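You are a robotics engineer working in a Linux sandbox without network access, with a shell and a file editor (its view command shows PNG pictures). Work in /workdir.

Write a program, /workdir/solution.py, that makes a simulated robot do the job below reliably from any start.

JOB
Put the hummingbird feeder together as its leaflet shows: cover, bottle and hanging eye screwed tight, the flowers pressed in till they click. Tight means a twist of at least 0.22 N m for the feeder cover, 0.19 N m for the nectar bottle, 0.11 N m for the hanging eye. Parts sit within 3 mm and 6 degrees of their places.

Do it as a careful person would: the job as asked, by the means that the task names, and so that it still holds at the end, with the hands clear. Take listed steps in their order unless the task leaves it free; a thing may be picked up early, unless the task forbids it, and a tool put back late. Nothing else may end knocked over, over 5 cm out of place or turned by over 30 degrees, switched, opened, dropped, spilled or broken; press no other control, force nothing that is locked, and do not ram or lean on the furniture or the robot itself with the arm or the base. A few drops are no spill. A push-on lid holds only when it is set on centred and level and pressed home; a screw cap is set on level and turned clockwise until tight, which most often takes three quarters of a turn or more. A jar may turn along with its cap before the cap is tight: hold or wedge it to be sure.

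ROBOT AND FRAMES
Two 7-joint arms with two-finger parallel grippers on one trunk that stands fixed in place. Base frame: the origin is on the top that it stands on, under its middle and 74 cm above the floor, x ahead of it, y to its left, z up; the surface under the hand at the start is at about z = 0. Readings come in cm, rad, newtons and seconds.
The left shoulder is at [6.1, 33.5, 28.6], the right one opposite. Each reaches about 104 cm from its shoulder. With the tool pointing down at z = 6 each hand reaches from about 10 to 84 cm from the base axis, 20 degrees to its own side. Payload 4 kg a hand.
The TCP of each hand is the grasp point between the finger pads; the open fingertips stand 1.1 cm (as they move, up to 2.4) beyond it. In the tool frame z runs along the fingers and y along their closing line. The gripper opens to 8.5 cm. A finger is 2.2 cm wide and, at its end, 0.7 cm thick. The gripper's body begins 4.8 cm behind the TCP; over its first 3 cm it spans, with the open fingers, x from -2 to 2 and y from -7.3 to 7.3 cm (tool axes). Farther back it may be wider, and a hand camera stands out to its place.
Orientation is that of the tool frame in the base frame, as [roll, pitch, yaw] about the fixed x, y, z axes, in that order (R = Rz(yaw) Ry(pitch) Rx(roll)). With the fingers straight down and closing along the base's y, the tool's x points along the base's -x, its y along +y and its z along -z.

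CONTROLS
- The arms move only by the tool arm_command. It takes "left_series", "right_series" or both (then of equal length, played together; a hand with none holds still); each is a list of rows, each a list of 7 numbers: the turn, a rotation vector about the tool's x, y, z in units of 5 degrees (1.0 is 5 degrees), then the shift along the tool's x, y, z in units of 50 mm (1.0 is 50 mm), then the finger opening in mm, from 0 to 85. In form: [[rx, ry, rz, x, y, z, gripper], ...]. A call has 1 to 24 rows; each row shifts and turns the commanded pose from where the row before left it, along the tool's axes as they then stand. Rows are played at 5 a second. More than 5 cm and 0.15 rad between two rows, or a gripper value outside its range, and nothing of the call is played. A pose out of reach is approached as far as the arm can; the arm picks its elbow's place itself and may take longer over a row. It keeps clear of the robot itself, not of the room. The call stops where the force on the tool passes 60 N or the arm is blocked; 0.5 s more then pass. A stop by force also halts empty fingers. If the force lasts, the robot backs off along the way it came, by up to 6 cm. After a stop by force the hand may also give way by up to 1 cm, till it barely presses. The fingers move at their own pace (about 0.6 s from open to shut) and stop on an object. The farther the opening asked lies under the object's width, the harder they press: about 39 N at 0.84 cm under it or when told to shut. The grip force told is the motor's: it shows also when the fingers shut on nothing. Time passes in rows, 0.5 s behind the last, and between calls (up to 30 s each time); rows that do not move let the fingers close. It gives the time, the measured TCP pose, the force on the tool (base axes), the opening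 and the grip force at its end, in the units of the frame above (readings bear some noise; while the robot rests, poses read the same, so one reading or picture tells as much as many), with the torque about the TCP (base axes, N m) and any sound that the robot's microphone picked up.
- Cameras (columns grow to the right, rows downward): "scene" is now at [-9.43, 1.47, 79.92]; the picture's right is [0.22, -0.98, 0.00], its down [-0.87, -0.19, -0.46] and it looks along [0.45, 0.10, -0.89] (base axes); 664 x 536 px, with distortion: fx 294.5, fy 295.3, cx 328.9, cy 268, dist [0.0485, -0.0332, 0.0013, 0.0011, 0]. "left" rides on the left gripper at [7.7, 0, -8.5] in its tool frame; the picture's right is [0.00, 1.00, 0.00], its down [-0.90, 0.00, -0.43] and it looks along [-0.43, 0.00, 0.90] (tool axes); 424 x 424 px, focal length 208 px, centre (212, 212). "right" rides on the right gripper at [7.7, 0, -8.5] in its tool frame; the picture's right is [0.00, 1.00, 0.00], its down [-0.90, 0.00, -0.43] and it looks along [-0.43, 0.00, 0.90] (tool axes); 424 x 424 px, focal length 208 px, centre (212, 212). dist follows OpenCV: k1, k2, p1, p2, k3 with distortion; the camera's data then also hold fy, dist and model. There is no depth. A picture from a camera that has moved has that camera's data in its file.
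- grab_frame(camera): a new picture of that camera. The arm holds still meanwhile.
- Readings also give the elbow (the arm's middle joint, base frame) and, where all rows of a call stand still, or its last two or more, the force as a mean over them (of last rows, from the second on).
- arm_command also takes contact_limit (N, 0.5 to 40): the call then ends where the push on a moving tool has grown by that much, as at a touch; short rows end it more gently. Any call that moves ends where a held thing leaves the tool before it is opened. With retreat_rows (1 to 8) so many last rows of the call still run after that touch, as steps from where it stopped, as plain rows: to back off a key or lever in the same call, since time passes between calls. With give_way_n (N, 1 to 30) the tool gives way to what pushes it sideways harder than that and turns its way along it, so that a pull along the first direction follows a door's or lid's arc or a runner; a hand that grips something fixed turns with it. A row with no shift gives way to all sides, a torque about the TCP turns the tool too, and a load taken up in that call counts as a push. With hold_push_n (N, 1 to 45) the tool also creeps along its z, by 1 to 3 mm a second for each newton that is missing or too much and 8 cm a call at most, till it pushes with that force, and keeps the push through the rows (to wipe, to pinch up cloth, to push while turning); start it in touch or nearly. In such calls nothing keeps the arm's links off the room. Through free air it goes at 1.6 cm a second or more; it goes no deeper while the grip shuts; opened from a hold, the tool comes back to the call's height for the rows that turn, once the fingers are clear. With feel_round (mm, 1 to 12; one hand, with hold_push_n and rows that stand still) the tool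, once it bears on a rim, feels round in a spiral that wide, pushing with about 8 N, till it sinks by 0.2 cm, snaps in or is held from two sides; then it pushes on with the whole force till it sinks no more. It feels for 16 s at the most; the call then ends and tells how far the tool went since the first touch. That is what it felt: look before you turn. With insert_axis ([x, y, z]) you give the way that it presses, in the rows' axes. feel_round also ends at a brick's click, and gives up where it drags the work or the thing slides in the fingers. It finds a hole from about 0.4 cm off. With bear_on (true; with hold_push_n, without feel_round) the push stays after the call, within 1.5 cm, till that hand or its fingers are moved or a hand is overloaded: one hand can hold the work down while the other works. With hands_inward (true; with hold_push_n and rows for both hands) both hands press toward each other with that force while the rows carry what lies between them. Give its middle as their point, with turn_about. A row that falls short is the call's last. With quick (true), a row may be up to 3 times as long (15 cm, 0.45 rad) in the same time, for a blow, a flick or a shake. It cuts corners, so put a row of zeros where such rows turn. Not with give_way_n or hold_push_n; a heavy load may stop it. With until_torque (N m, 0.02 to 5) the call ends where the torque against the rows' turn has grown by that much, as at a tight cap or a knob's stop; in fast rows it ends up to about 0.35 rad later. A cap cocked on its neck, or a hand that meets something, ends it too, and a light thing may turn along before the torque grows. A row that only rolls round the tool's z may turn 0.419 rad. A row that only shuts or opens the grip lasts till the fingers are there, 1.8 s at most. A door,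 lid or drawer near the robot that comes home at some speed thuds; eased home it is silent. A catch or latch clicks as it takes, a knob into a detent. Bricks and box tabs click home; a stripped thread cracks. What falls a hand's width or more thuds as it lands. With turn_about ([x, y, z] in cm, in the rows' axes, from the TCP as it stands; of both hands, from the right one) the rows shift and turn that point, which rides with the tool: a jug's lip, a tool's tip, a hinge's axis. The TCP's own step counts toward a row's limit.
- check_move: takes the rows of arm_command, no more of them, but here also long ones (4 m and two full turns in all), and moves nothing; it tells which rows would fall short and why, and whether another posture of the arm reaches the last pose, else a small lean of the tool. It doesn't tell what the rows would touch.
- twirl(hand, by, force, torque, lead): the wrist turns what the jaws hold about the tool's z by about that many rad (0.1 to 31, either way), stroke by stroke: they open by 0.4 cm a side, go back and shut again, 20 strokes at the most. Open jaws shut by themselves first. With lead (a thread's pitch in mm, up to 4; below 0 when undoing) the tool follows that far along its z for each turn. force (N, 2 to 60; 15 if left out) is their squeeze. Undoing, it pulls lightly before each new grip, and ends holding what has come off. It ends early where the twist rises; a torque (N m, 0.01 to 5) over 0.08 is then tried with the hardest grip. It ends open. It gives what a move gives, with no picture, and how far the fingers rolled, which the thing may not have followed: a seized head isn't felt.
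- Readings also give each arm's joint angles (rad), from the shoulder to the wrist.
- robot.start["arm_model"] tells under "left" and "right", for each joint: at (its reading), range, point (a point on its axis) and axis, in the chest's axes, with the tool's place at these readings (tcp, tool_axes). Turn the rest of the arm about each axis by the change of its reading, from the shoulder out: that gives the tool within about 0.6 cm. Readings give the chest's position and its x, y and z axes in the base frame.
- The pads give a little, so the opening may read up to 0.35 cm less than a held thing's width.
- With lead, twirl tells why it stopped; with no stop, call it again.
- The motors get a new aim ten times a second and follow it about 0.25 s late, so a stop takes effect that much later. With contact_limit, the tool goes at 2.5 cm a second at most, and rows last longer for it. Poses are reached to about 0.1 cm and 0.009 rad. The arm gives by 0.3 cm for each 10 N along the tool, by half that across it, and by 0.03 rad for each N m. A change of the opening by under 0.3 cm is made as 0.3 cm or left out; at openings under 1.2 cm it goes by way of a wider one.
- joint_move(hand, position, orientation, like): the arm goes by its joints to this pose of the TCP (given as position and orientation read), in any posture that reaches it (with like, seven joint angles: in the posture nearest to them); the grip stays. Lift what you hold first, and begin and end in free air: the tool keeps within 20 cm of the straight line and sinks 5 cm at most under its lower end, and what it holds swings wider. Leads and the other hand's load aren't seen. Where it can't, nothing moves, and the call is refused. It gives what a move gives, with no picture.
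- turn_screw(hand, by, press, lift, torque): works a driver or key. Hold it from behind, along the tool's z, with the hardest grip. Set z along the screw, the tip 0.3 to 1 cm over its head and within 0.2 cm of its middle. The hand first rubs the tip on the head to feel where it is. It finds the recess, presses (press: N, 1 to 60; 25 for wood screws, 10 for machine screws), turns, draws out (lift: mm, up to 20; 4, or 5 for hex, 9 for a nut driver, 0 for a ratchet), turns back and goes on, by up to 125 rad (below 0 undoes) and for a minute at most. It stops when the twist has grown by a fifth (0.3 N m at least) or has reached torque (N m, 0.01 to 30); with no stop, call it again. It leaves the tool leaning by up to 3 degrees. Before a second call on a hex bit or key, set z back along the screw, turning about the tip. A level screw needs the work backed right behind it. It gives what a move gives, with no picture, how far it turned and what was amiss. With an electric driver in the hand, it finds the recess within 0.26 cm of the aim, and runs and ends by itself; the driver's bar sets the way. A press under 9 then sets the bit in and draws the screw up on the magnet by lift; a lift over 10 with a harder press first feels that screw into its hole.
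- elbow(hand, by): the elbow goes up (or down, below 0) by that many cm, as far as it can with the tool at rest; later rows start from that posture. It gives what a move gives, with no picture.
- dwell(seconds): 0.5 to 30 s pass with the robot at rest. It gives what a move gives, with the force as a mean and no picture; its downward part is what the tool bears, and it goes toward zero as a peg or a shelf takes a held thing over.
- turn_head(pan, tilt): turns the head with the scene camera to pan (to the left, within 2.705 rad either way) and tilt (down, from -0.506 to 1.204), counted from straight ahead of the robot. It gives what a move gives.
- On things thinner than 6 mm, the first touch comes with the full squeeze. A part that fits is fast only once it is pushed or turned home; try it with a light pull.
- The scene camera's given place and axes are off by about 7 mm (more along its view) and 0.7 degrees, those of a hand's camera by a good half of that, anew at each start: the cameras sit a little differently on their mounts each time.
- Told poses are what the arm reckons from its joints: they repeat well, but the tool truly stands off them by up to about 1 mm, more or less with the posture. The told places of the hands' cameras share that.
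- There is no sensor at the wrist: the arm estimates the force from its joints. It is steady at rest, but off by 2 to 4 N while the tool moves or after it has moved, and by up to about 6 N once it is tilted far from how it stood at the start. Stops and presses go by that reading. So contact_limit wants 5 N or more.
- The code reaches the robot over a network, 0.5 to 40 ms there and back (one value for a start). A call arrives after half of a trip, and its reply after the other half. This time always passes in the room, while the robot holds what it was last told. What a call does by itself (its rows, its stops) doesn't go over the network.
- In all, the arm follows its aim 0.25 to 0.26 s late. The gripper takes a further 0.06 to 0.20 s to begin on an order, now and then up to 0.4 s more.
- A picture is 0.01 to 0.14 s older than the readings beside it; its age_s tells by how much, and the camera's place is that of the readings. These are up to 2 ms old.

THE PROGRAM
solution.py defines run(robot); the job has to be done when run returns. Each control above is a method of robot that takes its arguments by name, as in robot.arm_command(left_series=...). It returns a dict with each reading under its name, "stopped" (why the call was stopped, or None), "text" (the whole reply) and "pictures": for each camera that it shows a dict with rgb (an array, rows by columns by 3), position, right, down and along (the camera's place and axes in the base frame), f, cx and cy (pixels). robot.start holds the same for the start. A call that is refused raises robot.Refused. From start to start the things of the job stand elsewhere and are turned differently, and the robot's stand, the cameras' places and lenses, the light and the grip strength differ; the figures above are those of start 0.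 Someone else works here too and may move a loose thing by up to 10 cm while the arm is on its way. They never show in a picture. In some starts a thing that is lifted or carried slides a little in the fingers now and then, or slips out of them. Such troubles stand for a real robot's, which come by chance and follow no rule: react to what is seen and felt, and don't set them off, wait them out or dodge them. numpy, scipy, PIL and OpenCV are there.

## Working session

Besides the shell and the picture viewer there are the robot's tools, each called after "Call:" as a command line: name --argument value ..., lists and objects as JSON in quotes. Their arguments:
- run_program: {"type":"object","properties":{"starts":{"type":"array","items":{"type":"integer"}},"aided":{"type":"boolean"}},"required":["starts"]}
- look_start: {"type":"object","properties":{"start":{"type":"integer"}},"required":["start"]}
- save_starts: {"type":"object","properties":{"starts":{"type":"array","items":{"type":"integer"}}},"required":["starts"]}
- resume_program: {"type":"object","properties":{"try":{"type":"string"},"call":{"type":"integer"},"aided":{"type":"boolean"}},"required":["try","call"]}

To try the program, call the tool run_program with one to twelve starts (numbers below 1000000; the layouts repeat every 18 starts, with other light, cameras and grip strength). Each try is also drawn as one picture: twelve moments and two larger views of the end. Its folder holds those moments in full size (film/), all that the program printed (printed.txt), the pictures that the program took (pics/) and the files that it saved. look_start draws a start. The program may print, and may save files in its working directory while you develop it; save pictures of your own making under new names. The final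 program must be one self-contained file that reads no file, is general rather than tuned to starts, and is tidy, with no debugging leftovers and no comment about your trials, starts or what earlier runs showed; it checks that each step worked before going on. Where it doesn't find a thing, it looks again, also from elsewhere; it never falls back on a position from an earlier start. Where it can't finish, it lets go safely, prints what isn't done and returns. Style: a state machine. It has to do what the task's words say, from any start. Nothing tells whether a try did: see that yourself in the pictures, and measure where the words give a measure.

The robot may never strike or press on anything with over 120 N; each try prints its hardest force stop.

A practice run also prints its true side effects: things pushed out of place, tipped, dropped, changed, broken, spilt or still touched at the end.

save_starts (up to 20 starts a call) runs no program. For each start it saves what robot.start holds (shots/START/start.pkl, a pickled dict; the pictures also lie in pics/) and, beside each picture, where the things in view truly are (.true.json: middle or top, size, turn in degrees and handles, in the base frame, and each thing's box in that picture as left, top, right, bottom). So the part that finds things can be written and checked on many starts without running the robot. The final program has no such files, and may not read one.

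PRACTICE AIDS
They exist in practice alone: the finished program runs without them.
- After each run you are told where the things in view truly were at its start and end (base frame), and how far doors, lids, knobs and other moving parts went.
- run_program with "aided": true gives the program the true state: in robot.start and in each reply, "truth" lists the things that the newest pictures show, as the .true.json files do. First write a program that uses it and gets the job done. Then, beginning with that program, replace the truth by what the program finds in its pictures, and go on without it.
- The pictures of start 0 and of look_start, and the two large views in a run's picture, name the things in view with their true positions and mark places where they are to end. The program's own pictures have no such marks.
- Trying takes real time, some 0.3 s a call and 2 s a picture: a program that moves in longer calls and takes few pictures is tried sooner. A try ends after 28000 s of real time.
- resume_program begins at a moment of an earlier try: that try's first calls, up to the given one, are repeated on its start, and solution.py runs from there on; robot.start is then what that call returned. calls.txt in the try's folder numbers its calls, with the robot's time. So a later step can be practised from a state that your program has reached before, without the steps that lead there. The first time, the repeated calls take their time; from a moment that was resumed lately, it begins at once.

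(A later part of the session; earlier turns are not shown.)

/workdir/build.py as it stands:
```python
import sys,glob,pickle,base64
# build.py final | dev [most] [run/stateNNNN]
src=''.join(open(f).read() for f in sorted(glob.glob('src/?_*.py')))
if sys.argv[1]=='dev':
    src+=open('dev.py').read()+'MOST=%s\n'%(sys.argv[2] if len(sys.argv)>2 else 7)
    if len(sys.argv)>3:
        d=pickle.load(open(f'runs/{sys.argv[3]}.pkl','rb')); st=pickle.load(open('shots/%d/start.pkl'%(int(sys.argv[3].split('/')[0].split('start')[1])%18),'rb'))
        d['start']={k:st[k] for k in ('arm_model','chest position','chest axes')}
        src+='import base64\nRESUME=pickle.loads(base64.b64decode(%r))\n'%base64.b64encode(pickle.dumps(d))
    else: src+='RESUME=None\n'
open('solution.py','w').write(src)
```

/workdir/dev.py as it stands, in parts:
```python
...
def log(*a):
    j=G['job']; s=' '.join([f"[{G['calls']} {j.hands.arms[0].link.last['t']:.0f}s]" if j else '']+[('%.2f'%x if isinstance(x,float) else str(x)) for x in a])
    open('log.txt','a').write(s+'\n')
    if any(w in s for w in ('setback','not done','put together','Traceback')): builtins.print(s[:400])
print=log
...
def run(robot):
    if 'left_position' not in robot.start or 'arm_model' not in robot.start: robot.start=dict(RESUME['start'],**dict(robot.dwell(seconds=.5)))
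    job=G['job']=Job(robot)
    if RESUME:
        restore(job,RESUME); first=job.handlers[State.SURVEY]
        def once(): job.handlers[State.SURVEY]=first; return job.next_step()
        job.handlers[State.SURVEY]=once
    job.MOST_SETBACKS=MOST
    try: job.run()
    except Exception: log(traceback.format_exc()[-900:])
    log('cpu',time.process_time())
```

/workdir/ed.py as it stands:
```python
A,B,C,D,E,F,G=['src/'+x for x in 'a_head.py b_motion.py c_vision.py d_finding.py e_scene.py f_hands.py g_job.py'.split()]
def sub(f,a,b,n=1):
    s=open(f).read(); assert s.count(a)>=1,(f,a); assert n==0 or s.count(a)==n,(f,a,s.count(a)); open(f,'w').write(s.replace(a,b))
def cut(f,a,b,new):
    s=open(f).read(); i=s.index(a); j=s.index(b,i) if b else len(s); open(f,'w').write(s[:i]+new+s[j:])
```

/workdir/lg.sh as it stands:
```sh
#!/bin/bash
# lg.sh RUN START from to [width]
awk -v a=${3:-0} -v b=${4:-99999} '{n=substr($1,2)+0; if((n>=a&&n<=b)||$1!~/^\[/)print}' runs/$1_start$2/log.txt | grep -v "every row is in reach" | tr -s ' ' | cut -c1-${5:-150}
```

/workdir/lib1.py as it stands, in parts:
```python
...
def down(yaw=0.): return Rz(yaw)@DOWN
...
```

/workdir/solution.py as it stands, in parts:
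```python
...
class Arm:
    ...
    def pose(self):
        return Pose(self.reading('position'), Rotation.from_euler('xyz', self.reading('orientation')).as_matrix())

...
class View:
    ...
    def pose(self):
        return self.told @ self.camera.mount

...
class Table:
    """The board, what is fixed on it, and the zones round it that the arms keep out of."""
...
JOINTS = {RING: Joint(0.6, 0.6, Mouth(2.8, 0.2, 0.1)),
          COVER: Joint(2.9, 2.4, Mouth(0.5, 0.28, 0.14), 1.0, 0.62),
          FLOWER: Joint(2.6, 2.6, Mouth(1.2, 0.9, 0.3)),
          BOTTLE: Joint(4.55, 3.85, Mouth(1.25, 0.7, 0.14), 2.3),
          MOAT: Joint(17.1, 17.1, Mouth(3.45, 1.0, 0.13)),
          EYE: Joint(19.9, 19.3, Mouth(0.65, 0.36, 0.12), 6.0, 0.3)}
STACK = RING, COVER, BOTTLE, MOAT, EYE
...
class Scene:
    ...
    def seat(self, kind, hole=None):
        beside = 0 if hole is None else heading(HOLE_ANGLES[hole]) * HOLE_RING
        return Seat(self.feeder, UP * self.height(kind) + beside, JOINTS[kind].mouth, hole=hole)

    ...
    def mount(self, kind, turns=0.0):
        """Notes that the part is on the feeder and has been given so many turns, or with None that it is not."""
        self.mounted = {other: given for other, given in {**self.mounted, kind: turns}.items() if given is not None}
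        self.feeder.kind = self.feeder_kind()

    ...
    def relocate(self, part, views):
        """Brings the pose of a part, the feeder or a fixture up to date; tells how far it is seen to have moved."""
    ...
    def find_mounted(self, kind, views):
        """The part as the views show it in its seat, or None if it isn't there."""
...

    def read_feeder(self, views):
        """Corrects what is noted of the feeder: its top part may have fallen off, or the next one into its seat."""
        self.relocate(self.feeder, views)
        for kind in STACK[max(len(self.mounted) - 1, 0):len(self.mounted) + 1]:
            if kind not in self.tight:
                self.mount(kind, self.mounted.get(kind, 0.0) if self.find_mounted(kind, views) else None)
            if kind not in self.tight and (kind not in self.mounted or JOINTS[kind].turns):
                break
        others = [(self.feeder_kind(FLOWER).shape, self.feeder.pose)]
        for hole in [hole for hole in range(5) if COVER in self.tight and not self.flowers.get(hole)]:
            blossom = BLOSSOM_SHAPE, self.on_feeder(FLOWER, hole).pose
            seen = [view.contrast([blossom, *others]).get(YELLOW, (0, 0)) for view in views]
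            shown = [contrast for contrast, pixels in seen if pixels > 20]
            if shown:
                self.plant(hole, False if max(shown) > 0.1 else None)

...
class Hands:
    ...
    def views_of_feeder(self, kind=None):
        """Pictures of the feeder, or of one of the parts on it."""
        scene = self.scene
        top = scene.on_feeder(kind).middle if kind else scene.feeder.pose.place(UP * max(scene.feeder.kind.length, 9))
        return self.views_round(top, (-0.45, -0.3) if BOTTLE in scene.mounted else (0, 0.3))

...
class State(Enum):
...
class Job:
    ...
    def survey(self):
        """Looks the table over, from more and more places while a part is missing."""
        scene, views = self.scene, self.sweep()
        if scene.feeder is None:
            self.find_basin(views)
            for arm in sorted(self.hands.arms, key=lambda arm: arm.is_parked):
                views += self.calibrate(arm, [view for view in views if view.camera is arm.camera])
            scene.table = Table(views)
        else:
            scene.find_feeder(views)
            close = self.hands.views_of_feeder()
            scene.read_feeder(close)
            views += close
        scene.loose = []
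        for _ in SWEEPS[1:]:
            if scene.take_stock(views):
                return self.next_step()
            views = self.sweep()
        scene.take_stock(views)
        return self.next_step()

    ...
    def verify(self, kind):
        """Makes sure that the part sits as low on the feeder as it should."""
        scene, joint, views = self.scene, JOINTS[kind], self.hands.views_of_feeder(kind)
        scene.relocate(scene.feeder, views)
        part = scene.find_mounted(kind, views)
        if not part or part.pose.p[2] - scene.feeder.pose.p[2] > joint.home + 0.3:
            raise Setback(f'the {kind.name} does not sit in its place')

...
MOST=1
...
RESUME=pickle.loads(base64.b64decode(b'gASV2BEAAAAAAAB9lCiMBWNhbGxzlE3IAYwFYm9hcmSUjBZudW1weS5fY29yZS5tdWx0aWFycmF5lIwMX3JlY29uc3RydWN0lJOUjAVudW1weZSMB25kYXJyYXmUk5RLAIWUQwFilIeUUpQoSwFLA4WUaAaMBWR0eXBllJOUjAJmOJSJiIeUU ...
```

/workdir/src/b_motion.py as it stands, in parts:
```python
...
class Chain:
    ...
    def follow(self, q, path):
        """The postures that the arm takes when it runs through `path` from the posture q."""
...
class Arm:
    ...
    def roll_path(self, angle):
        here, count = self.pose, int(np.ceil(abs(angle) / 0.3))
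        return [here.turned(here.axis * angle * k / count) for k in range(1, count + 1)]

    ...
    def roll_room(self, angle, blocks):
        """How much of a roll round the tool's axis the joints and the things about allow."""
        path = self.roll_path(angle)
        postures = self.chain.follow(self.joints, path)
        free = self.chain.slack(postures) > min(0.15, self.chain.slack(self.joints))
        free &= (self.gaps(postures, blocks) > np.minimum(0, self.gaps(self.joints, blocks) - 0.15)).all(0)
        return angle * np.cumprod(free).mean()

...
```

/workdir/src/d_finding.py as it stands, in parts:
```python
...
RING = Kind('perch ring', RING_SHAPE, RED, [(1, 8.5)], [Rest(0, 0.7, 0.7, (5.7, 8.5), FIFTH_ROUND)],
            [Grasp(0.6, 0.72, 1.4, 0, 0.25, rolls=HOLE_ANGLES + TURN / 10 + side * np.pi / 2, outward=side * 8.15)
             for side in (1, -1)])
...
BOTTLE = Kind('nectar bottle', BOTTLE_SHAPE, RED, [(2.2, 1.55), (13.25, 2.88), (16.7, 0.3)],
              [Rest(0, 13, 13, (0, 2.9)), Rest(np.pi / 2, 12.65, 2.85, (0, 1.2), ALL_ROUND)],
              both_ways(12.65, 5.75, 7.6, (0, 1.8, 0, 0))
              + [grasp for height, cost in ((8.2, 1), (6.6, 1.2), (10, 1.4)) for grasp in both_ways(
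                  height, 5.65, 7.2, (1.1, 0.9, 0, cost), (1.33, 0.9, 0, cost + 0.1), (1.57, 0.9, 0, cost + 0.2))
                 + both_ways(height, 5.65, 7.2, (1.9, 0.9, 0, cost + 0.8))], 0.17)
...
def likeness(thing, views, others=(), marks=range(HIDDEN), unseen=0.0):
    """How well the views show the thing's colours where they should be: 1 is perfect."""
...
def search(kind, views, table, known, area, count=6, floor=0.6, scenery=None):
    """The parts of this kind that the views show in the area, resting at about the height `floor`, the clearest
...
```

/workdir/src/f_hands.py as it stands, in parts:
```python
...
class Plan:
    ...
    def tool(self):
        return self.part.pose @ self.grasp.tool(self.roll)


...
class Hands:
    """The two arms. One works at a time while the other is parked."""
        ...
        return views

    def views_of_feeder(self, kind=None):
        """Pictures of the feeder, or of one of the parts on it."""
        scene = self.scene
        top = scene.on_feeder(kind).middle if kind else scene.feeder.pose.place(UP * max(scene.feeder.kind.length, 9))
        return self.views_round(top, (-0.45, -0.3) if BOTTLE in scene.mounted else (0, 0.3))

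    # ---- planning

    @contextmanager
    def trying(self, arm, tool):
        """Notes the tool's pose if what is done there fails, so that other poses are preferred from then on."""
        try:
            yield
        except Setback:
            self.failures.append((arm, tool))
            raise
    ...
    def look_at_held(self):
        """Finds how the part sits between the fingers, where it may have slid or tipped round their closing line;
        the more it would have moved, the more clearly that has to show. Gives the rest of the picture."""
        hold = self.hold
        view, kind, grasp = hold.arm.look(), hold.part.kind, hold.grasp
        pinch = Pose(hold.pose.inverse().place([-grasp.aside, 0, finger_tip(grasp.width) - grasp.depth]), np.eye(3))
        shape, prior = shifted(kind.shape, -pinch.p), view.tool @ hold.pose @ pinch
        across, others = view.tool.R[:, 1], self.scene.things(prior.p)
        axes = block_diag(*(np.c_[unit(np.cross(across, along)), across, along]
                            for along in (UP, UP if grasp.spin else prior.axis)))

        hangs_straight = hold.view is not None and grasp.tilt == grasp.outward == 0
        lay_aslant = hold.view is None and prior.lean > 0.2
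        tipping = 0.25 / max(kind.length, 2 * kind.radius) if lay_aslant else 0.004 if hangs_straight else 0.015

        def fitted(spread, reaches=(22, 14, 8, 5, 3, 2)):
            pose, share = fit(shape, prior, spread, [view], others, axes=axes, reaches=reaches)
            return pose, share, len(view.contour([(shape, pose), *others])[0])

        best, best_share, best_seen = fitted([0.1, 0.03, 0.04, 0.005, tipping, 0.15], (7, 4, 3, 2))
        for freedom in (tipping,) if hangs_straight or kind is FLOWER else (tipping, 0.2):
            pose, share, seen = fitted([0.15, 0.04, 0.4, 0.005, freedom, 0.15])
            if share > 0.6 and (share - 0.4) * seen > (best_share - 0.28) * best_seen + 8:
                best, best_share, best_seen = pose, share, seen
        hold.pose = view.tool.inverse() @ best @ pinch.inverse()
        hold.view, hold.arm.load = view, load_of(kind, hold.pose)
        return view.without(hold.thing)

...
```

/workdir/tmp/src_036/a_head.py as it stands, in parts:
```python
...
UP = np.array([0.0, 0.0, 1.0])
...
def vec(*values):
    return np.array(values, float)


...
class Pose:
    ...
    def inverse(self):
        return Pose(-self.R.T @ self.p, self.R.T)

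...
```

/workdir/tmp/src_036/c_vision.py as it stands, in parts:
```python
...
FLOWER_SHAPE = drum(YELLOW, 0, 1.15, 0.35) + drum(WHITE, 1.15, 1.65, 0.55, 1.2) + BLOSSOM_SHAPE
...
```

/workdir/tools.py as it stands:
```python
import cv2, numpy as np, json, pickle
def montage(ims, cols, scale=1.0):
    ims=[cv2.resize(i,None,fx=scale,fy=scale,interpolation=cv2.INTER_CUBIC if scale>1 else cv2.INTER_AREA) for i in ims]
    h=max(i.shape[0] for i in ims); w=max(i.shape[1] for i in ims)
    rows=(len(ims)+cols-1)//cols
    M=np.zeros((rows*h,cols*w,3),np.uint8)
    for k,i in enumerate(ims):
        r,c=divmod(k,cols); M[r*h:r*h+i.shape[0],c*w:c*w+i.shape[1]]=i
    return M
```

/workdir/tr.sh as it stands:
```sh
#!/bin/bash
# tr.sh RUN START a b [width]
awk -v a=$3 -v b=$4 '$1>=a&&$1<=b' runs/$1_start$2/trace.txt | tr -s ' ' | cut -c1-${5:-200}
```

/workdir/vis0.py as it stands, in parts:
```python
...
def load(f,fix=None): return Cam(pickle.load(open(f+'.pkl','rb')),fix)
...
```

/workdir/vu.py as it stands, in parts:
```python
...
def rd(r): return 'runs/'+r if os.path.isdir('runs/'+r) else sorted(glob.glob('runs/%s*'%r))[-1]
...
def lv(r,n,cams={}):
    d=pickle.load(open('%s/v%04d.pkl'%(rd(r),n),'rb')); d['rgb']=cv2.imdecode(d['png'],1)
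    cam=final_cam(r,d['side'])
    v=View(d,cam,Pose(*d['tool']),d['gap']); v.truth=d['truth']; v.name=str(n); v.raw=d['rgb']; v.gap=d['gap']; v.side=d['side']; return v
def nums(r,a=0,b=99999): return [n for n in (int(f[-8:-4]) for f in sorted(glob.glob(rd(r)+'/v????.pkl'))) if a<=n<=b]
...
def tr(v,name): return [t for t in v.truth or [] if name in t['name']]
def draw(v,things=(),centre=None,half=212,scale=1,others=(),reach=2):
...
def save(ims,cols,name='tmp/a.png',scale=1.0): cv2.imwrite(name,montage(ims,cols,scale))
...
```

```bash
cd /workdir && cat > u34.py <<'E'
from vu import *
r='036_start75'
for n in nums(r,60,200):
    d=pickle.load(open('%s/v%04d.pkl'%(rd(r),n),'rb')); t=[t for t in d['truth'] or [] if 'ring' in t['name']]
    if t: print(n,t[0]['centre'],t[0]['tilt'],end=' | ')
ims=[draw(lv(r,n),[],vec(26.4,8.5,3.5),150,1.5) for n in nums(r,62,76)]
save(ims,2)
E
python3 u34.py; ./tr.sh 036 75 63 72 200
```

```text
62 [26.5, 4.6, 8.7] 4 | 64 [26.5, 8.5, 6.8] 3 | 73 [26.5, 8.5, 3.7] 8 | 75 [26.5, 8.5, 3.7] 8 | 79 [26.5, 8.5, 3.7] 8 | 81 [26.5, 8.5, 3.7] 8 | 84 [26.5, 8.5, 3.7] 8 | 90 [26.5, 8.5, 3.7] 8 | 92 [26.5, 8.5, 3.7] 8 | 94 [26.5, 8.5, 3.7] 8 | 96 [26.5, 8.5, 3.7] 8 | 98 [26.5, 8.5, 3.7] 8 | 101 [26.5, 8.5, 3.7] 8 | 103 [26.5, 8.5, 3.7] 8 | 113 [26.5, 8.5, 3.7] 8 | 116 [26.5, 8.5, 3.7] 8 | 118 [26.5, 8.5, 3.7] 8 | 134 [26.4, 8.6, 2.0] 0 | 136 [26.4, 8.6, 2.0] 0 | 161 [26.4, 8.7, 2.0] 0 | 163 [26.4, 8.7, 2.0] 0 | 166 [26.4, 8.7, 2.0] 0 | 168 [26.4, 8.7, 2.0] 0 | 177 [26.4, 8.7, 2.0] 0 | 182 [26.4, 8.7, 2.0] 0 | 184 [26.4, 8.7, 2.0] 0 | 196 [26.4, 8.7, 2.0] 0 | 198 [26.4, 8.7, 2.0] 0 | 63 150.4 arm_c r n2 sum [ 0.68 -1.65 -0.4 4.13 0.05 2.03] g0 {} p[34.53 8.75 9.55] o[-3.13 0.02 1.57] F[ 0.3 -0.1 -1.1] T[0.07 0.03 0.06] gap 0.56 
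65 151.3 arm_c r n1 sum [ 0.04 -0.14 0.17 0.07 0.12 1.16] g0 {} p[34.62 8.8 8.46] o[-3.13 0.02 1.57] F[-1.5 -0.4 1.4] T[ 0.07 -0.18 0.18] gap 0.56 
66 152.0 arm_c r n1 sum [-0.01 -0.02 0.17 -0. 0.02 0.08] g0 {} p[34.63 8.81 8.28] o[-3.13 0.02 1.57] F[-1.1 -0.2 0.7] T[ 0.1 -0.16 0.1 ] gap 0.56 
67 152.7 arm_c r n1 sum [-0.01 0.06 0.12 -0.01 0. -0.07] g0 {} p[34.61 8.77 8.41] o[-3.13 0.02 1.56] F[-0.1 -0.1 0.9] T[ 0.03 -0.03 -0.01] gap 0.56 
68 153.4 arm_c r n1 sum [-0.01 0.04 -0.17 0.01 0.01 0.01] g0 {} p[34.62 8.78 8.42] o[-3.13 0.02 1.56] F[-0.3 -0.1 0.7] T[ 0.03 -0.06 0. ] gap 0.56 
69 158.1 arm_c r n24 sum [ 0.03 0.08 -0.33 0.12 0.05 4.64] g0 {'contact_limit': 6.0} p[34.52 8.81 4.86] o[-3.13 0.03 1.58] F[-1.4 -0.2 2.1] T[-0.02 -0.11 0.09] gap 0.56 stopped in row 21 (right hand):
70 159.0 arm_c r n1 sum [0. 0. 0. 0. 0. 0.] g14 {} p[34.63 8.82 4.89] o[-3.14 0.02 1.58] F[0.5 0.8 1.4] T[-0.06 -0.03 -0.01] gap 1.4 
71 160.3 arm_c r n4 sum [ 0. 0. 0. 0. 0. -4.5] g14 {} p[34.66 8.95 9.33] o[-3.14 0.02 1.58] F[-0.1 -1.1 -0.6] T[ 0.15 -0.01 0.01] gap 1.4 
72 162.3 arm_c r n3 sum [-0.32 1.32 0.41 -1.49 -8.21 -3.62] g85 {} p[26.43 7.6 12.89] o[-3.14 -0. 1.57] F[-0.1 -0.7 0.9] T[0.2 0.02 0.08] gap 8.48 
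```

View /workdir/tmp/a.png

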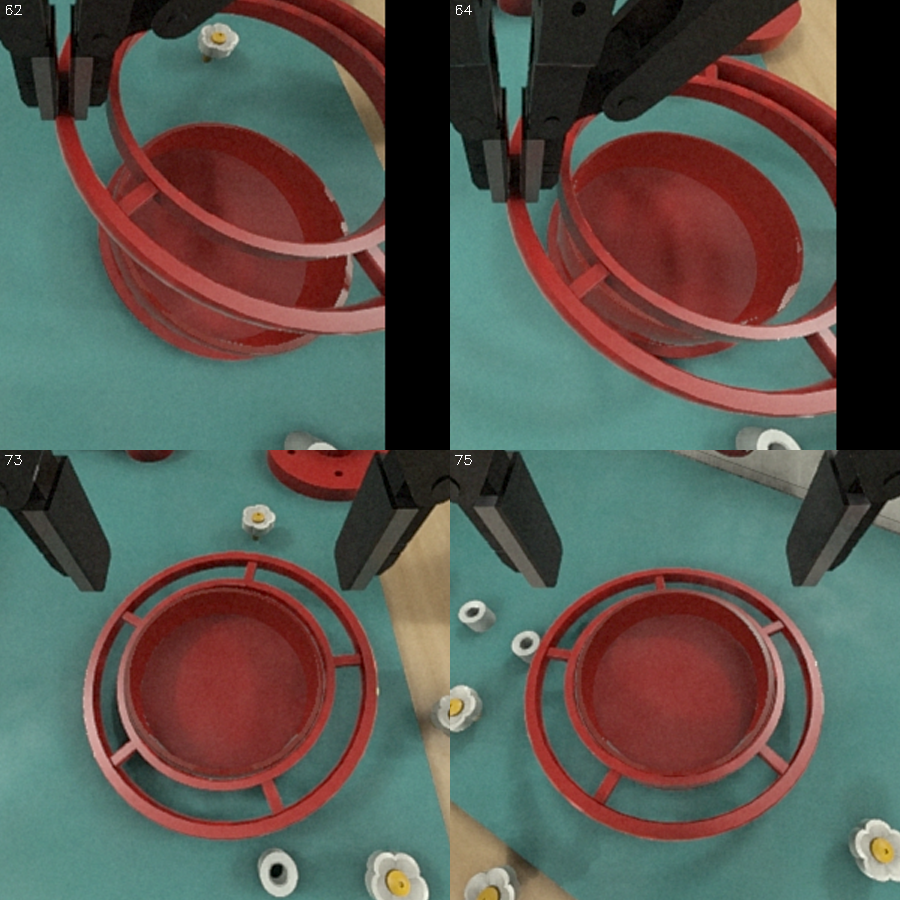

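```bash
cd /workdir && cat > e.py <<'E'
from ed import *
sub(E,'''        """Corrects what is noted of the feeder: its top part may have fallen off, or the next one into its seat."""
        self.relocate(self.feeder, views)
        for kind in STACK[max(len(self.mounted) - 1, 0):len(self.mounted) + 1]:
            if kind not in self.tight:
                self.mount(kind, self.mounted.get(kind, 0.0) if self.find_mounted(kind, views) else None)
            if kind not in self.tight and (kind not in self.mounted or JOINTS[kind].turns):
                break
''','''        """Corrects what is noted of the feeder: its top part may have fallen off, or the next one into its seat.
        Of the loose parts it keeps only one that has got stuck on its way down."""
        self.relocate(self.feeder, views)
        self.loose = []
        for kind in STACK[max(len(self.mounted) - 1, 0):len(self.mounted) + 1]:
            if kind not in self.tight:
                part, turns = self.find_mounted(kind, views), self.mounted.get(kind, 0.0)
                if part and not turns and self.stands_over(part, JOINTS[kind].set_on):
                    self.loose.append(part)
                self.mount(kind, turns if part and not self.loose else None)
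            if kind not in self.tight and (kind not in self.mounted or JOINTS[kind].turns):
                break
''')
sub(E,'''    def read_feeder(self, views):''','''    def stands_over(self, part, height):
        """Whether the part is clearly higher on the feeder than this."""
        return part.pose.p[2] - self.feeder.pose.p[2] > height + 0.3

    def read_feeder(self, views):''')
sub(G,'''        scene, joint, views = self.scene, JOINTS[kind], self.hands.views_of_feeder(kind)
''','''        scene, views = self.scene, self.hands.views_of_feeder(kind)
''')
sub(G,"part.pose.p[2] - scene.feeder.pose.p[2] > joint.home + 0.3:","scene.stands_over(part, JOINTS[kind].home):")
sub(G,'''            scene.table = Table(views)
        else:''','''            scene.table, scene.loose = Table(views), []
        else:''')
sub(G,'''            views += close
        scene.loose = []
''','''            views += close
''')
sub('build.py',"        src+='import base64","        d['survey']=len(sys.argv)>4\n        src+='import base64")
sub('dev.py',"        job.handlers[State.SURVEY]=once","        if not RESUME['survey']: job.handlers[State.SURVEY]=once")
E
python3 e.py; ls runs/036_start75/state00*; python3 build.py dev 3 036_start75/state0098 survey; grep -n "step" runs/036_start75/log.txt | head -20
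python3 - <<'E'
s=open('/workdir/solution.py').read()
s=s.replace("    job.MOST_SETBACKS=MOST\n","    job.MOST_SETBACKS=MOST; job.handlers[State.FLOWERS]=lambda:State.FINISH\n")
open('/workdir/solution.py','w').write(s)
E
```

```text
runs/036_start75/state0045.pkl
runs/036_start75/state0098.pkl
1:[0 0s] step: look the table over
12:[45 115s] step: put the perch ring over the basin
34:[75 166s] step: recover
35:[77 169s] step: look the table over
49:[98 214s] step: set the cover on
63:[127 255s] step: screw the cover tight
76:[163 320s] step: press the flowers in
91:[193 357s] step: press the flowers in
102:[210 379s] step: recover
105:[213 382s] step: look the table over
116:[237 433s] step: press the flowers in
132:[275 504s] step: press the flowers in
138:[278 510s] step: recover
139:[280 512s] step: look the table over
149:[307 561s] step: press the flowers in
167:[332 623s] step: press the flowers in
183:[359 650s] step: press the flowers in
199:[394 695s] step: set the bottle in
213:[422 748s] step: screw the bottle tight
245:[521 905s] step: put the ant moat over the stud
```

Call:
resume_program --try "036_start75" --call 98 --aided true

```text
start 75: the program ran to its end; ended at 477 s after 166 calls; force stops 0; side effects: none; picture: runs/038_start75/film.png
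truly, at the start (base frame, cm): perch ring middle [37.5, 29.5, 1.4], turned -90.0 degrees; ant moat middle [33.9, -17.2, 2.0], turned -90.0 degrees; feeder cover middle [15.9, -15.4, 2.6], turned 106.0 degrees; feeding flower middle [17.4, 39.6, 2.1], turned -176.0 degrees; feeding flower middle [18.3, 18.8, 2.1], turned -110.0 degrees; feeding flower middle [12.1, 23.2, 1.2], turned -98.0 degrees; feeding flower middle [12.3, 10.8, 1.2], turned 173.0 degrees; feeding flower middle [23.7, -4.7, 2.1], turned -96.0 degrees; nectar bottle middle [41.5, -19.2, 3.8], turned -6.0 degrees; hanging eye middle [33.7, -22.6, 1.6], turned 3.0 degrees; hummingbird feeder leaflet middle [58.3, 6.0, 13.3], turned -90.0 degrees; teal board middle [30.9, 6.0, 1.3], turned -90.0 degrees; nectar basin middle [26.4, 8.5, 2.6], turned -90.0 degrees; orange t-shirt middle [36.9, 53.2, 3.8], its own corners (two of the hem, then the upper outer ends) [[35.4, 51.2, 0.5], [36.2, 56.4, 0.6], [33.3, 61.6, 0.5], [42.0, 48.6, 0.5]], the middle of its top edge [36.5, 55.8, 7.4], 18% lying open; citrus press middle [85.0, 19.1, 27.5], turned 0.0 degrees; wash basket middle [31.9, 54.0, 2.8], turned -90.0 degrees
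truly, at the end (base frame, cm): perch ring middle [26.6, 8.5, 2.0], turned 42.0 degrees; ant moat middle [33.9, -17.2, 2.0], turned -90.0 degrees; feeder cover middle [26.6, 8.4, 5.0], turned 114.0 degrees; feeding flower middle [17.4, 39.6, 2.1], turned -176.0 degrees; feeding flower middle [18.3, 18.8, 2.1], turned -110.0 degrees; feeding flower middle [12.1, 23.2, 1.2], turned -98.0 degrees; feeding flower middle [12.3, 10.8, 1.2], turned 173.0 degrees; feeding flower middle [23.7, -4.7, 2.1], turned -96.0 degrees; nectar bottle middle [41.6, -19.3, 3.8], turned -61.0 degrees; hanging eye middle [33.8, -22.6, 1.6], turned 3.0 degrees; dryer ball middle [19.7, 49.5, 3.2], turned -90.0 degrees; orange t-shirt middle [36.9, 53.2, 3.8], its own corners (two of the hem, then the upper outer ends) [[35.4, 51.2, 0.5], [36.2, 56.4, 0.6], [33.3, 61.6, 0.5], [42.0, 48.6, 0.5]], the middle of its top edge [36.5, 55.8, 7.4], 18% lying open; wash basket middle [31.9, 54.0, 2.8], turned -90.0 degrees; folded teal t-shirt middle [39.0, -41.3, 3.1], turned -89.0 degrees; wooden tray middle [19.0, -38.0, 1.6], turned -90.0 degrees; folded blue t-shirt middle [38.8, -41.0, 1.0], turned -91.0 degrees
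[264 477s] not done: press the flowers in, set the bottle in, screw the bottle tight, put the ant moat over the stud, set the hanging eye on, screw the hanging eye tight
```

```bash
cd /workdir && ./lg.sh 038 75 0 300 190 | grep -v "stock flo" | head -50
```

```text
[98 214s] step: look the table over
[142 286s] seen feeder [26.61 8.65 2.61] lean 0 ERR [0.21 0.15 0.01] t0 moved 0.20 score 0.29
[142 286s] on feeder ring [26.47 8.48 3.57] lean 6 ERR [-0.03 -0.02 -0.13] t8 share 0.90
[142 286s] read [] {}
[142 286s] stock ring [26.47 8.48 3.57] lean 6 ERR [-0.03 -0.02 -0.13] t8 0.90
[142 286s] stock cover [ 15.96 -15.43 2.6 ] lean 0 ERR [ 0.06 -0.03 -0. ] t0 0.62
[142 286s] stock bottle [ 41.54 -19.32 3.74] lean 90 ERR [ 0.04 -0.02 -0.06] t90 0.62
[142 286s] stock moat [ 33.9 -17.29 1.99] lean 0 ERR [-0. -0.09 -0.01] t0 0.76
[142 286s] stock eye [ 33.83 -22.55 1.61] lean 101 ERR [0.03 0.05 0.01] t99 0.81
[142 286s] step: put the perch ring over the basin
[142 286s] seen ring [26.47 8.48 3.57] lean 6 ERR [-0.03 -0.02 -0.13] t8 moved 0.00 score 0.90
[146 300s] plan right perch ring tilt 0.00 h 0.60 cost 0.07 tool z [-0.1 -0.03 -0.99] to feeder
[146 300s] seen ring [26.46 8.45 3.66] lean 9 ERR [-0.04 -0.05 -0.04] t8 moved 0.18 score 0.81
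[148 301s] seen ring [26.44 8.42 3.65] lean 8 ERR [-0.06 -0.08 -0.05] t8 moved 0.06 score 0.80
[155 308s] gap 0.56
[157 309s] held ring [26.87 8.52 6.56] lean 8 ERR [0.07 0.12 1.16] t11 ch [0.37 0.06 0.03] 0.7d TRUE [ 0.42 -7.99 3.5 ]
[161 312s] held ring [26.68 4.5 9.3 ] lean 1 ERR [-0.02 -0.2 0.9 ] t8 ch [-0.13 0.08 0.07] 1.4d TRUE [ 0.44 -7.99 3.3 ]
[161 312s] seen feeder [26.69 8.2 2.59] lean 0 ERR [ 0.09 -0. -0.01] t0 moved 0.46 score 0.86
[163 313s] held ring [26.65 8.31 6.29] lean 1 ERR [-0.05 -0.09 0.79] t7 ch [0.14 0.01 0.03] 0.7d TRUE [ 0.47 -7.94 3.23]
[163 313s] seen feeder [26.7 8.18 2.58] lean 0 ERR [ 0.1 -0.02 -0.02] t0 moved 0.02 score 0.66
[165 319s] lowered [-0.12] at [ 0.02 0.04 -0.12] tool z [-0. 0.05 -1. ]
[173 326s] seen feeder [26.64 8.24 2.59] lean 0 ERR [ 0.04 0.04 -0.01] t0 moved 0.10 score 0.73
[173 326s] on feeder ring [26.65 8.23 1.93] lean 1 ERR [ 0.05 -0.07 -0.07] t0 share 0.86
[173 326s] step: set the cover on
[173 326s] seen cover [ 15.96 -15.43 2.6 ] lean 0 ERR [ 0.06 -0.03 -0. ] t0 moved 0.00 score 0.62
[182 352s] plan left feeder cover tilt 0.00 h 2.60 cost 1.02 tool z [ 0. -0. -1.] to feeder
[182 352s] seen cover [ 16.02 -15.43 2.59] lean 0 ERR [ 0.12 -0.03 -0.01] t0 moved 0.06 score 0.81
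[184 353s] seen cover [ 16.01 -15.43 2.58] lean 0 ERR [ 0.11 -0.03 -0.02] t0 moved 0.01 score 0.81
[193 362s] gap 4.19
[195 363s] held cover [ 16. -15.47 6.71] lean 0 ERR [0.1 0.03 0.01] t0 ch [ 0.07 -0.02 0. ] 0.1d TRUE [ 0.17 -0.03 2.31]
[199 371s] held cover [29.54 5.35 10.37] lean 0 ERR [ 0.14 0.05 -0.03] t0 ch [0.01 0.01 0.01] 0.1d TRUE [ 0.21 -0.03 2.28]
[199 371s] seen feeder [26.71 8.24 2.59] lean 0 ERR [ 0.11 0.04 -0.01] t0 moved 0.08 score 0.75
[201 372s] held cover [26.61 8.26 7.63] lean 0 ERR [ 0.11 -0.04 -0.07] t0 ch [-0.01 0.01 0.02] 0.1d TRUE [0.15 0.05 2.26]
[201 372s] seen feeder [26.69 8.26 2.56] lean 0 ERR [ 0.09 0.06 -0.04] t0 moved 0.04 score 0.75
[204 376s] lowered [-0.01] at [ 0.07 0.08 -0.01] tool z [ 0.01 0. -1. ]
[206 378s] step: screw the cover tight
[214 400s] plan right feeder cover tilt 0.00 h 2.60 cost 0.26 tool z [ 0. -0. -1.] to
[214 400s] seen feeder [26.61 8.33 2.6 ] lean 0 ERR [0.01 0.03 0. ] t0 moved 0.12 score 0.73
[217 404s] seen feeder [26.62 8.32 2.58] lean 0 ERR [ 0.02 0.02 -0.02] t0 moved 0.04 score 0.71
[217 404s] on feeder cover [26.65 8.31 5.48] lean 0 ERR [ 0.05 0.01 -0.02] t0 share 0.93
[223 411s] gap 4.19
[225 415s] push 8.00 rows 7 d [ 0. -0.04 -0.14] F [-1.5 -4. 9.4] Tz 0.08 
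[235 432s] push 9.77 rows 14 d [ 0.14 0.14 -0.32] F [-1. 1. 9.5] Tz 0.16 
[236 432s] room 0.60 of 2.99 q [ 1.34 0.67 0.36 1.78 -0.33 0.74 -0.21] slack [0.53 0.55] free [-0.1 2.99 -0.96 20.27 20.78] other [-0.6 -0.02 0.37 1.84 0.01 1.32 -2.47]
[245 447s] push 14.62 rows 19 d [ 0.08 -0.13 -0.31] F [-1.5 0.5 -0.9] Tz 0.13 stopped in row 8 (right hand):
[247 450s] push 14.38 rows 14 d [ 0.04 0.03 -0.22] F [ 1.2 -1.2 -0.6] Tz 0.10 stopped in row 3 (right hand):
[250 454s] turned 1.02
[257 463s] seen feeder [26.64 8.42 2.58] lean 0 ERR [ 0.04 0.02 -0.02] t0 moved 0.11 score 0.70
[257 463s] on feeder cover [26.66 8.41 5.02] lean 0 ERR [0.06 0.01 0.02] t0 share 0.91
[257 463s] step: press the flowers in
```

```bash
cd /workdir && cat bh.py && cat > e.py <<'E'
from ed import *
cut(B,"        path = self.roll_path(angle)\n        postures","\n    # ---- planning",'''        postures = self.chain.follow(self.joints, [self.pose, *self.roll_path(angle)])
        slack, gaps = self.chain.slack(postures), self.gaps(postures, blocks)
        free = (slack > min(0.15, slack[0])) & (gaps > np.minimum(0, gaps[:, :1] - 0.15)).all(0)
        return angle * np.cumprod(free[1:]).mean()
''')
E
python3 e.py; grep -h "held ring" runs/03[1-8]*/log.txt | tr -s ' ' | sed 's/.*lean/lean/' | cut -c1-110 | awk '{print}' | grep -v " t0 " | head -40; grep -h "held ring" runs/03[1-8]*/log.txt | wc -l
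```

```text
# benchmark of look_at_held: python3 bh.py name RUN...
from vu import *
import re
name=sys.argv[1]; kind=[k for n,k in KINDS.items() if name in n][0]; tot=0; E=[]
class A: pass
import vu; of=vu.fit; FL=[]
def ff(shape,*a,**k):
    p,sh=of(shape,*a,**k); FL.append('%.2f/%d/%.0f'%(sh,len(a[2][0].contour([(shape,p),*a[3]])[0]),np.degrees(p.lean))); return p,sh
vu.fit=ff
for r in [os.path.basename(d) for p in sys.argv[2:] for d in sorted(glob.glob('runs/'+p+'*'))]:
    if not os.path.exists(rd(r)+'/log.txt'): continue
    L=open(rd(r)+'/log.txt').read().split('\n'); plan=None
    for i,l in enumerate(L):
        if ' plan ' in l: plan=l; h=None
        if 'held '+name not in l or 'ERR' not in l: continue
        n=int(l[1:].split()[0]); v=lv(r,n); s=scene_of(r,n); s.loose=[p for p in s.loose if p.kind is not kind]
        if h is None:
            tilt,hh=map(float,re.search(r'tilt (\S+) h (\S+)',plan).groups())
            g=min(kind.grasps,key=lambda g:abs(g.tilt-tilt)+abs(g.height-hh))
            h=Hands.__new__(Hands); h.scene=s; a=A(); first=True
            class H(Hold):
                thing=property(lambda self:(kind.shape,self.view.tool@self.pose))
            rolls=g.rolls if kind is EYE or kind is COVER else g.rolls[:1]
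            h.hold=H(a,Part(kind,None),g,max((g.tool(x).inverse() for x in rolls),key=lambda q:likeness((kind.shape,v.tool@q),[v])))
        a.look=lambda:v; FL.clear(); w=v.tool@h.hold.pose
        h.look_at_held(); first=False
        w=v.tool@h.hold.pose; mid=w.place(UP*kind.length/2); t=min(tr(v,name),key=lambda t:np.linalg.norm(mid-t['centre']))
        old=np.linalg.norm(vec(*re.search(r'ERR \[(.*?)\]',l).group(1).split())); e=np.linalg.norm(mid-t['centre']); ol=float(re.search(r'lean (\d+)',l).group(1)); E.append((old,e,float(FL[0][:4])))
        lim=3 if kind is BOTTLE else 6
        if e>.33 or old>.33 or abs(np.degrees(w.lean)-t['tilt'])>lim or abs(ol-t['tilt'])>lim: print(r,n,'true',t['tilt'],'old %.2f %.0f'%(old,ol),'new %.2f %.0f'%(e,np.degrees(w.lean)),*FL,flush=True)
print(name,len(E),np.median(E,0),np.percentile(E,90,0),np.percentile(np.array(E)[:,2],[0,2,5,10,25]))
lean 0 ERR [-0.07 -0.08 -0.07] t1 ch [ 0.04 0.03 -0.01] 0.0d TRUE [-0.04 8.16 2.27]
lean 1 ERR [-0.21 0. -0.17] t1 ch [-0.37 0.07 0.07] 0.8d TRUE [-0.2 -7.95 2.2 ]
lean 1 ERR [-0.03 -0.1 -0.15] t1 ch [ 0.07 -0. -0.02] 0.5d TRUE [-0.2 -8.05 2.21]
lean 1 ERR [ 0.05 -0.12 -0.1 ] t1 ch [-0. -0.02 -0.02] 0.7d TRUE [-0.27 8.04 2.31]
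lean 0 ERR [ 0.08 -0. -0.16] t1 ch [-0.28 -0. -0.01] 0.2d TRUE [-0.22 8.1 2.14]
lean 1 ERR [ 0.03 0. -0. ] t1 ch [ 0.04 0.03 -0.03] 0.4d TRUE [-0.37 -8.08 2.34]
lean 1 ERR [-0.04 0. -0.03] t1 ch [-0.01 -0. -0.02] 0.3d TRUE [-0.36 -8.01 2.29]
lean 0 ERR [ 0.17 -0.01 -0.28] t1 ch [0.02 0.09 0.06] 0.4d TRUE [-0.49 -8.13 2.31]
lean 1 ERR [ 0.15 -0.16 -0.13] t1 ch [-0.06 -0.02 -0.08] 1.1d TRUE [-0.41 -8.17 2.38]
lean 2 ERR [-0. -0.02 -0.22] t4 ch [-0.08 -0.01 0.74] 2.3d TRUE [-0.44 -8.1 2.95]
lean 0 ERR [-0.07 0.05 -0.23] t4 ch [ 0.07 -0.03 -0.03] 0.3d TRUE [-0.44 -8.04 2.91]
lean 2 ERR [-0.08 -0.1 -0.39] t4 ch [-0.01 -0.07 0.88] 1.5d TRUE [-0.14 -8.04 2.82]
lean 0 ERR [-0.13 -0.09 -0.39] t3 ch [-0.01 -0.02 0. ] 0.2d TRUE [-0.17 -8.01 2.81]
lean 0 ERR [0.04 0.04 0.01] t1 ch [ 0.04 -0.03 0.01] 0.2d TRUE [-0.27 8.03 2.35]
lean 0 ERR [-0.02 0.02 -0.2 ] t1 ch [ 0.02 0.01 -0.01] 0.2d TRUE [-0.33 8.13 2.15]
lean 1 ERR [-0.11 0.05 -0.14] t1 ch [ 0. -0.01 0.02] 1.0d TRUE [-0.39 8.15 2.37]
lean 2 ERR [-0.04 0.04 -0.19] t2 ch [-0.04 0.03 -0.03] 1.6d TRUE [-0.48 8.12 2.28]
lean 0 ERR [-0.02 -0.02 -0.11] t1 ch [-0.01 -0. -0.01] 0.1d TRUE [-0.38 8.09 2.28]
lean 0 ERR [ 0. -0.07 -0.18] t1 ch [-0.04 -0.02 -0.03] 0.4d TRUE [-0.21 -8.08 2.21]
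lean 2 ERR [-0.04 -0.06 -0.15] t2 ch [ 0.05 -0.03 -0.03] 1.4d TRUE [-0.18 -8.07 2.21]
lean 1 ERR [ 0.09 -0.01 -0.14] t1 ch [-0. -0.01 -0.02] 0.6d TRUE [-0.28 -8.15 2.25]
lean 0 ERR [-0.12 -0.07 -0.14] t1 ch [0.01 0.03 0.04] 0.4d TRUE [-0.15 -7.93 2.37]
lean 1 ERR [ 0.12 0.01 -0.15] t1 ch [ 0.02 -0.02 -0.01] 0.1d TRUE [-0.22 7.96 2.21]
lean 8 ERR [0.07 0.12 1.16] t11 ch [0.37 0.06 0.03] 0.7d TRUE [ 0.42 -7.99 3.5 ]
lean 1 ERR [-0.02 -0.2 0.9 ] t8 ch [-0.13 0.08 0.07] 1.4d TRUE [ 0.44 -7.99 3.3 ]
lean 1 ERR [-0.05 -0.09 0.79] t7 ch [0.14 0.01 0.03] 0.7d TRUE [ 0.47 -7.94 3.23]
57
```

```bash
cd /workdir && cat > e.py <<'E'
from ed import *
sub('bh.py',"            h=Hands.__new__","            if kind is RING: g=max(kind.grasps,key=lambda g:likeness((kind.shape,v.tool@g.tool(g.rolls[0]).inverse()),[v]))\n            h=Hands.__new__")
sub('bh.py',"lim=3 if kind is BOTTLE else 6","lim=3 if kind in (BOTTLE,RING) else 6")
E
python3 e.py; python3 bh.py ring 031 036 038; cat > e.py <<'E'
from ed import *
sub(F,'''else 0.004 if hangs_straight else 0.015
''','''else 0.004 if hangs_straight else 0.015
        droop = 0.06 if grasp.outward else 0.005
''')
sub(F,"0.04, 0.005, tipping, 0.15]","0.04, droop, tipping, 0.15]")
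sub(F,"0.4, 0.005, freedom, 0.15]","0.4, droop, freedom, 0.15]")
E
python3 e.py;  python3 bh.py ring 031 036 038
```

```text
036_start74 102 true 4 old 0.25 0 new 0.25 0 0.78/418/0 0.77/426/1 0.78/426/1
036_start75 62 true 4 old 0.41 2 new 0.41 2 0.49/229/1 0.78/267/2 0.78/270/2
036_start75 64 true 3 old 0.42 0 new 0.42 0 0.78/446/0 0.80/448/0 0.79/443/0
038_start75 157 true 11 old 1.17 8 new 16.13 8 0.01/749/8 0.01/774/8 0.01/775/9
038_start75 161 true 8 old 0.92 1 new 16.10 1 0.02/755/1 0.03/744/0 0.05/806/8
038_start75 163 true 7 old 0.80 1 new 16.01 2 0.01/748/2 0.02/745/2 0.01/748/16
ring 57 [0.17 0.17 0.83] [0.3  0.3  0.87] [0.01 0.01 0.38 0.65 0.74]
036_start73 61 true 1 old 0.33 0 new 0.40 1 0.88/210/1 0.92/209/1 0.91/207/1
036_start74 102 true 4 old 0.25 0 new 0.08 4 0.85/404/4 0.86/404/4 0.87/402/3
036_start75 62 true 4 old 0.41 2 new 0.15 4 0.79/249/4 0.88/258/3 0.90/260/3
036_start75 64 true 3 old 0.42 0 new 0.14 3 0.87/422/3 0.86/427/3 0.86/426/3
038_start75 157 true 11 old 1.17 8 new 16.13 8 0.01/752/8 0.01/777/8 0.02/748/6
038_start75 161 true 8 old 0.92 1 new 16.11 2 0.03/759/2 0.04/780/3 0.04/798/9
038_start75 163 true 7 old 0.80 1 new 16.02 2 0.01/787/2 0.02/797/8 0.02/762/10
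ring 57 [0.17 0.17 0.84] [0.3  0.26 0.88] [0.01 0.01 0.53 0.68 0.75]
```

```bash
cd /workdir && (timeout 560 python3 bf.py flower 036 > tmp/bf_f.txt 2>&1 &) ; timeout 560 python3 bf.py eye 036 031 035 034; timeout 200 python3 bf.py cover 036;  sleep 5; cat tmp/bf_f.txt
```

```text
031_start59 [614, 616] true 82 old 0.30  | e 0.34 lean 95 sc 0.57 | e 0.88 lean 101 sc 0.36 0s
031_start65 [735, 737] true 88 old 0.22  | e 0.22 lean 101 sc 0.55 | e 0.23 lean 101 sc 0.64 0s
031_start65 [809] true 88 old 0.17  | e 0.18 lean 95 sc 0.62 0s
031_start65 [814, 816] true 88 old 0.27  | e 0.31 lean 99 sc 0.64 | e 0.27 lean 99 sc 0.59 0s
035_start65 [568, 570] true 88 old 0.24  | e 0.25 lean 101 sc 0.59 | e 0.24 lean 101 sc 0.45 0s
34 5 [0.11 0.11]
13 0 [0.1 0.1]
```

```bash
cd /workdir && cat tmp/bf_f.txt; python3 build.py final && awk 'length>120{print FILENAME": "FNR": "length": "$0}' src/*.py; python3 - <<'E'
import ast,re,collections
s=open('/workdir/solution.py').read(); t=ast.parse(s)
names=collections.Counter(re.findall(r'[A-Za-z_]\w*',s))
defs=set()
for n in ast.walk(t):
    if isinstance(n,(ast.FunctionDef,ast.ClassDef)): defs.add(n.name)
    if isinstance(n,ast.Name) and isinstance(n.ctx,ast.Store): defs.add(n.id)
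    if isinstance(n,ast.Attribute) and isinstance(n.ctx,ast.Store): defs.add(n.attr)
    if isinstance(n,ast.alias): defs.add(n.asname or n.name)
print([d for d in defs if names[d]<2])
# unused locals
for f in ast.walk(t):
    if isinstance(f,ast.FunctionDef):
        st={n.id for n in ast.walk(f) if isinstance(n,ast.Name) and isinstance(n.ctx,ast.Store)}|{a.arg for a in f.args.args}
        ld={n.id for n in ast.walk(f) if isinstance(n,ast.Name) and isinstance(n.ctx,ast.Load)}
        u=st-ld-{'_','self'}
        if u: print(f.name,u)
print([f.name for f in ast.walk(t) if isinstance(f,(ast.FunctionDef,ast.ClassDef)) and not ast.get_docstring(f) and f.end_lineno-f.lineno>7])
E
```

```text
036_start81 [269, 271] true 0 old 0.68  | e 0.11 lean 0 sc 0.74 | e 3.56 lean 61 sc 0.60 2s
036_start84 [246, 248] true 0 old 1.22  | e 0.06 lean 0 sc 0.53 | e 0.07 lean 0 sc 0.58 1s
src/b_motion.py: 191: 122:         return np.round([[*np.degrees(rotvec(step.R)) / 5, *step.p / 5, self.opening * 10] for step in steps], 5).tolist()
src/c_vision.py: 197: 121:                 border = cv2.dilate(own.astype(np.uint8), np.ones((7, 7))) & (labels % 16 != colour) & (labels != HIDDEN)
src/d_finding.py: 164: 128:             blocks += [block(point, point[2] + radius * slope, radius=radius) for point in self.pose.place(np.outer(steps, UP))]
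src/d_finding.py: 202: 121:         return np.mean(view.inside(pixels) & ~view.blind[rows, columns]) ** 2 / np.linalg.norm(view.pose.p - part.middle)
src/d_finding.py: 239: 123:         self.blocks = self.surroundings + [block((x, y), BOARD_TOP, BOARD_HALF), block((x + 2.5, y - 31), 2.5, radius=0.3)]
src/e_scene.py: 93: 130:         return [([(HIDDEN, np.zeros((3, 3)))] + [piece for piece in self.feeder.kind.shape if piece[0] != RED], self.feeder.pose)]
src/e_scene.py: 214: 121:                     found += search(kind, views, self.table, [self.feeder, *known], around(self.feeder.middle, reach), 2,
src/e_scene.py: 249: 124:                           (BOARD_HALF - np.abs(grid[:, :2])).min(1)) - max(kind.radius, np.sin(rest.lean) * kind.length / 2)
src/f_hands.py: 81: 123:         poses = [backed(Pose(point, tool_axes(side, tilt)), vec(-1, 0, -distance)) for tilt in tilts for side in ALL_ROUND]
src/f_hands.py: 140: 121:         return [Plan(costs[k], arm, part, grasp, grasp.rolls[k]) for k in np.argsort(costs)[:3] if np.isfinite(costs[k])]
src/f_hands.py: 294: 125:         shifts = [1.5 * UP] + [heading(angle) * way + UP * (1.5 + way / 5) for way in (4, 8, 13) for angle in ALL_ROUND[::3]]
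src/f_hands.py: 370: 123:         plans = [plan for arm in self.arms for plan in self.ways_to_grip(arm, flower, fingertips, self.blocks_but(flower))]
['__matmul__']
['Pose', 'Part', 'Plan', 'State', 'call', '__init__', '__init__', '__init__', '__init__', 'run', 'put_on', 'finish']
```

```bash
cd /workdir && ./lg.sh 036 81 262 300 190 | head -20; cat > u33.py <<'E'
from vu import *
r='036_start81'; ims=[]
for n in (269,271):
    v=lv(r,n); print(tr(v,'flower')); 
import re
L=[l for l in open(rd(r)+'/log.txt') if l.startswith('[269') and 'seen flower' in l][0]
mid=vec(*re.search(r'seen \w+ \[(.*?)\]',L).group(1).split())
for n in (269,271):
    v=lv(r,n); P=Pose(mid-1.2*UP,np.eye(3))
    ims+=[draw(v,[]),draw(v,[(FLOWER_SHAPE,P)],mid,53,4)]
save(ims,4)
E
python3 u33.py | cut -c1-300
```

```text
[264 412s] ! heard: snap
[264 412s] pressed [0.07] at [ 0. -0.01 0.07] tool z [-0.23 0.2 -0.95]
[266 414s] step: press the flowers in
[266 414s] seen flower [26.04 -2.5 2.13] lean 0 ERR [-0.16 -0. 0.03] t0 moved 0.00 score 0.66
[269 418s] plan right flower tilt -0.30 h 1.98 cost 0.75 tool z [ 0.16 -0.25 -0.96] to feeder
[269 418s] seen flower [26.14 -2.59 2.1 ] lean 0 ERR [-0.06 -0.09 -0. ] t0 moved 0.13 score 0.75
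[271 419s] seen flower [22.67 -2.17 1.77] lean 61 ERR [ 0.67 0.13 -0.03] t62 moved 5.54 score 0.60
[271 419s] seen flower [22.67 -2.17 1.77] lean 61 ERR [ 0.67 0.13 -0.03] t62 moved 0.00 score 0.60
[277 441s] plan left flower tilt -0.85 h 1.98 cost 3.36 tool z [ 0.22 0.01 -0.98] to sleeve
[277 441s] seen flower [19.69 -1.37 1.77] lean 61 ERR [-0.21 0.03 0.07] t61 moved 5.06 score 0.58
[277 441s] seen flower [19.69 -1.37 1.77] lean 61 ERR [-0.21 0.03 0.07] t61 moved 0.00 score 0.58
[283 463s] plan right flower tilt 0.85 h 1.98 cost 2.41 tool z [ 0.08 -0.2 -0.98] to sleeve
[283 463s] seen flower [19.74 -1.45 1.77] lean 61 ERR [-0.16 -0.05 0.07] t61 moved 0.18 score 0.72
[285 464s] seen flower [19.76 -1.45 1.77] lean 61 ERR [-0.14 -0.05 0.07] t61 moved 0.04 score 0.73
[291 470s] gap 2.48
[293 471s] held flower [19.69 -1.42 6.14] lean 56 ERR [-0.11 0.08 0.04] t61 ch [ 0.13 -0.06 0.12] 4.8d TRUE [-0.44 0.02 2.69]
[298 482s] held flower [23.71 34.43 7.93] lean 0 ERR [-0.19 0.03 0.03] t5 ch [0.06 0.02 0.05] 0.2d TRUE [-0.38 0.11 2.62]
[298 482s] seen sleeve [23.6 38.62 1.55] lean 0 moved 0.28 score 0.61
[300 483s] held flower [23.58 38.66 4.99] lean 0 ERR [-0.22 0.06 -0.01] t5 ch [ 0.01 -0.03 0.01] 0.3d TRUE [-0.37 0.09 2.56]
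[300 483s] seen sleeve [23.6 38.62 1.55] lean 0 moved 0.00 score 0.62
[{'name': 'feeding flower', 'centre': [22.3, 10.1, 4.7], 'size': [2.5, 2.3, 2.4], 'yaw': -142.0, 'tilt': 0, 'foot_top_z': [3.5, 6.0]}, {'name': 'feeding flower', 'centre': [28.8, 5.1, 4.7], 'size': [2.5, 2.3, 2.4], 'yaw': 158.0, 'tilt': 0, 'foot_top_z': [3.5, 6.0]}, {'name': 'feeding flower', 'centr
[{'name': 'feeding flower', 'centre': [22.3, 10.1, 4.7], 'size': [2.5, 2.3, 2.4], 'yaw': -142.0, 'tilt': 0, 'foot_top_z': [3.5, 6.0]}, {'name': 'feeding flower', 'centre': [28.8, 5.1, 4.7], 'size': [2.5, 2.3, 2.4], 'yaw': 158.0, 'tilt': 0, 'foot_top_z': [3.5, 6.0]}, {'name': 'feeding flower', 'centr
```

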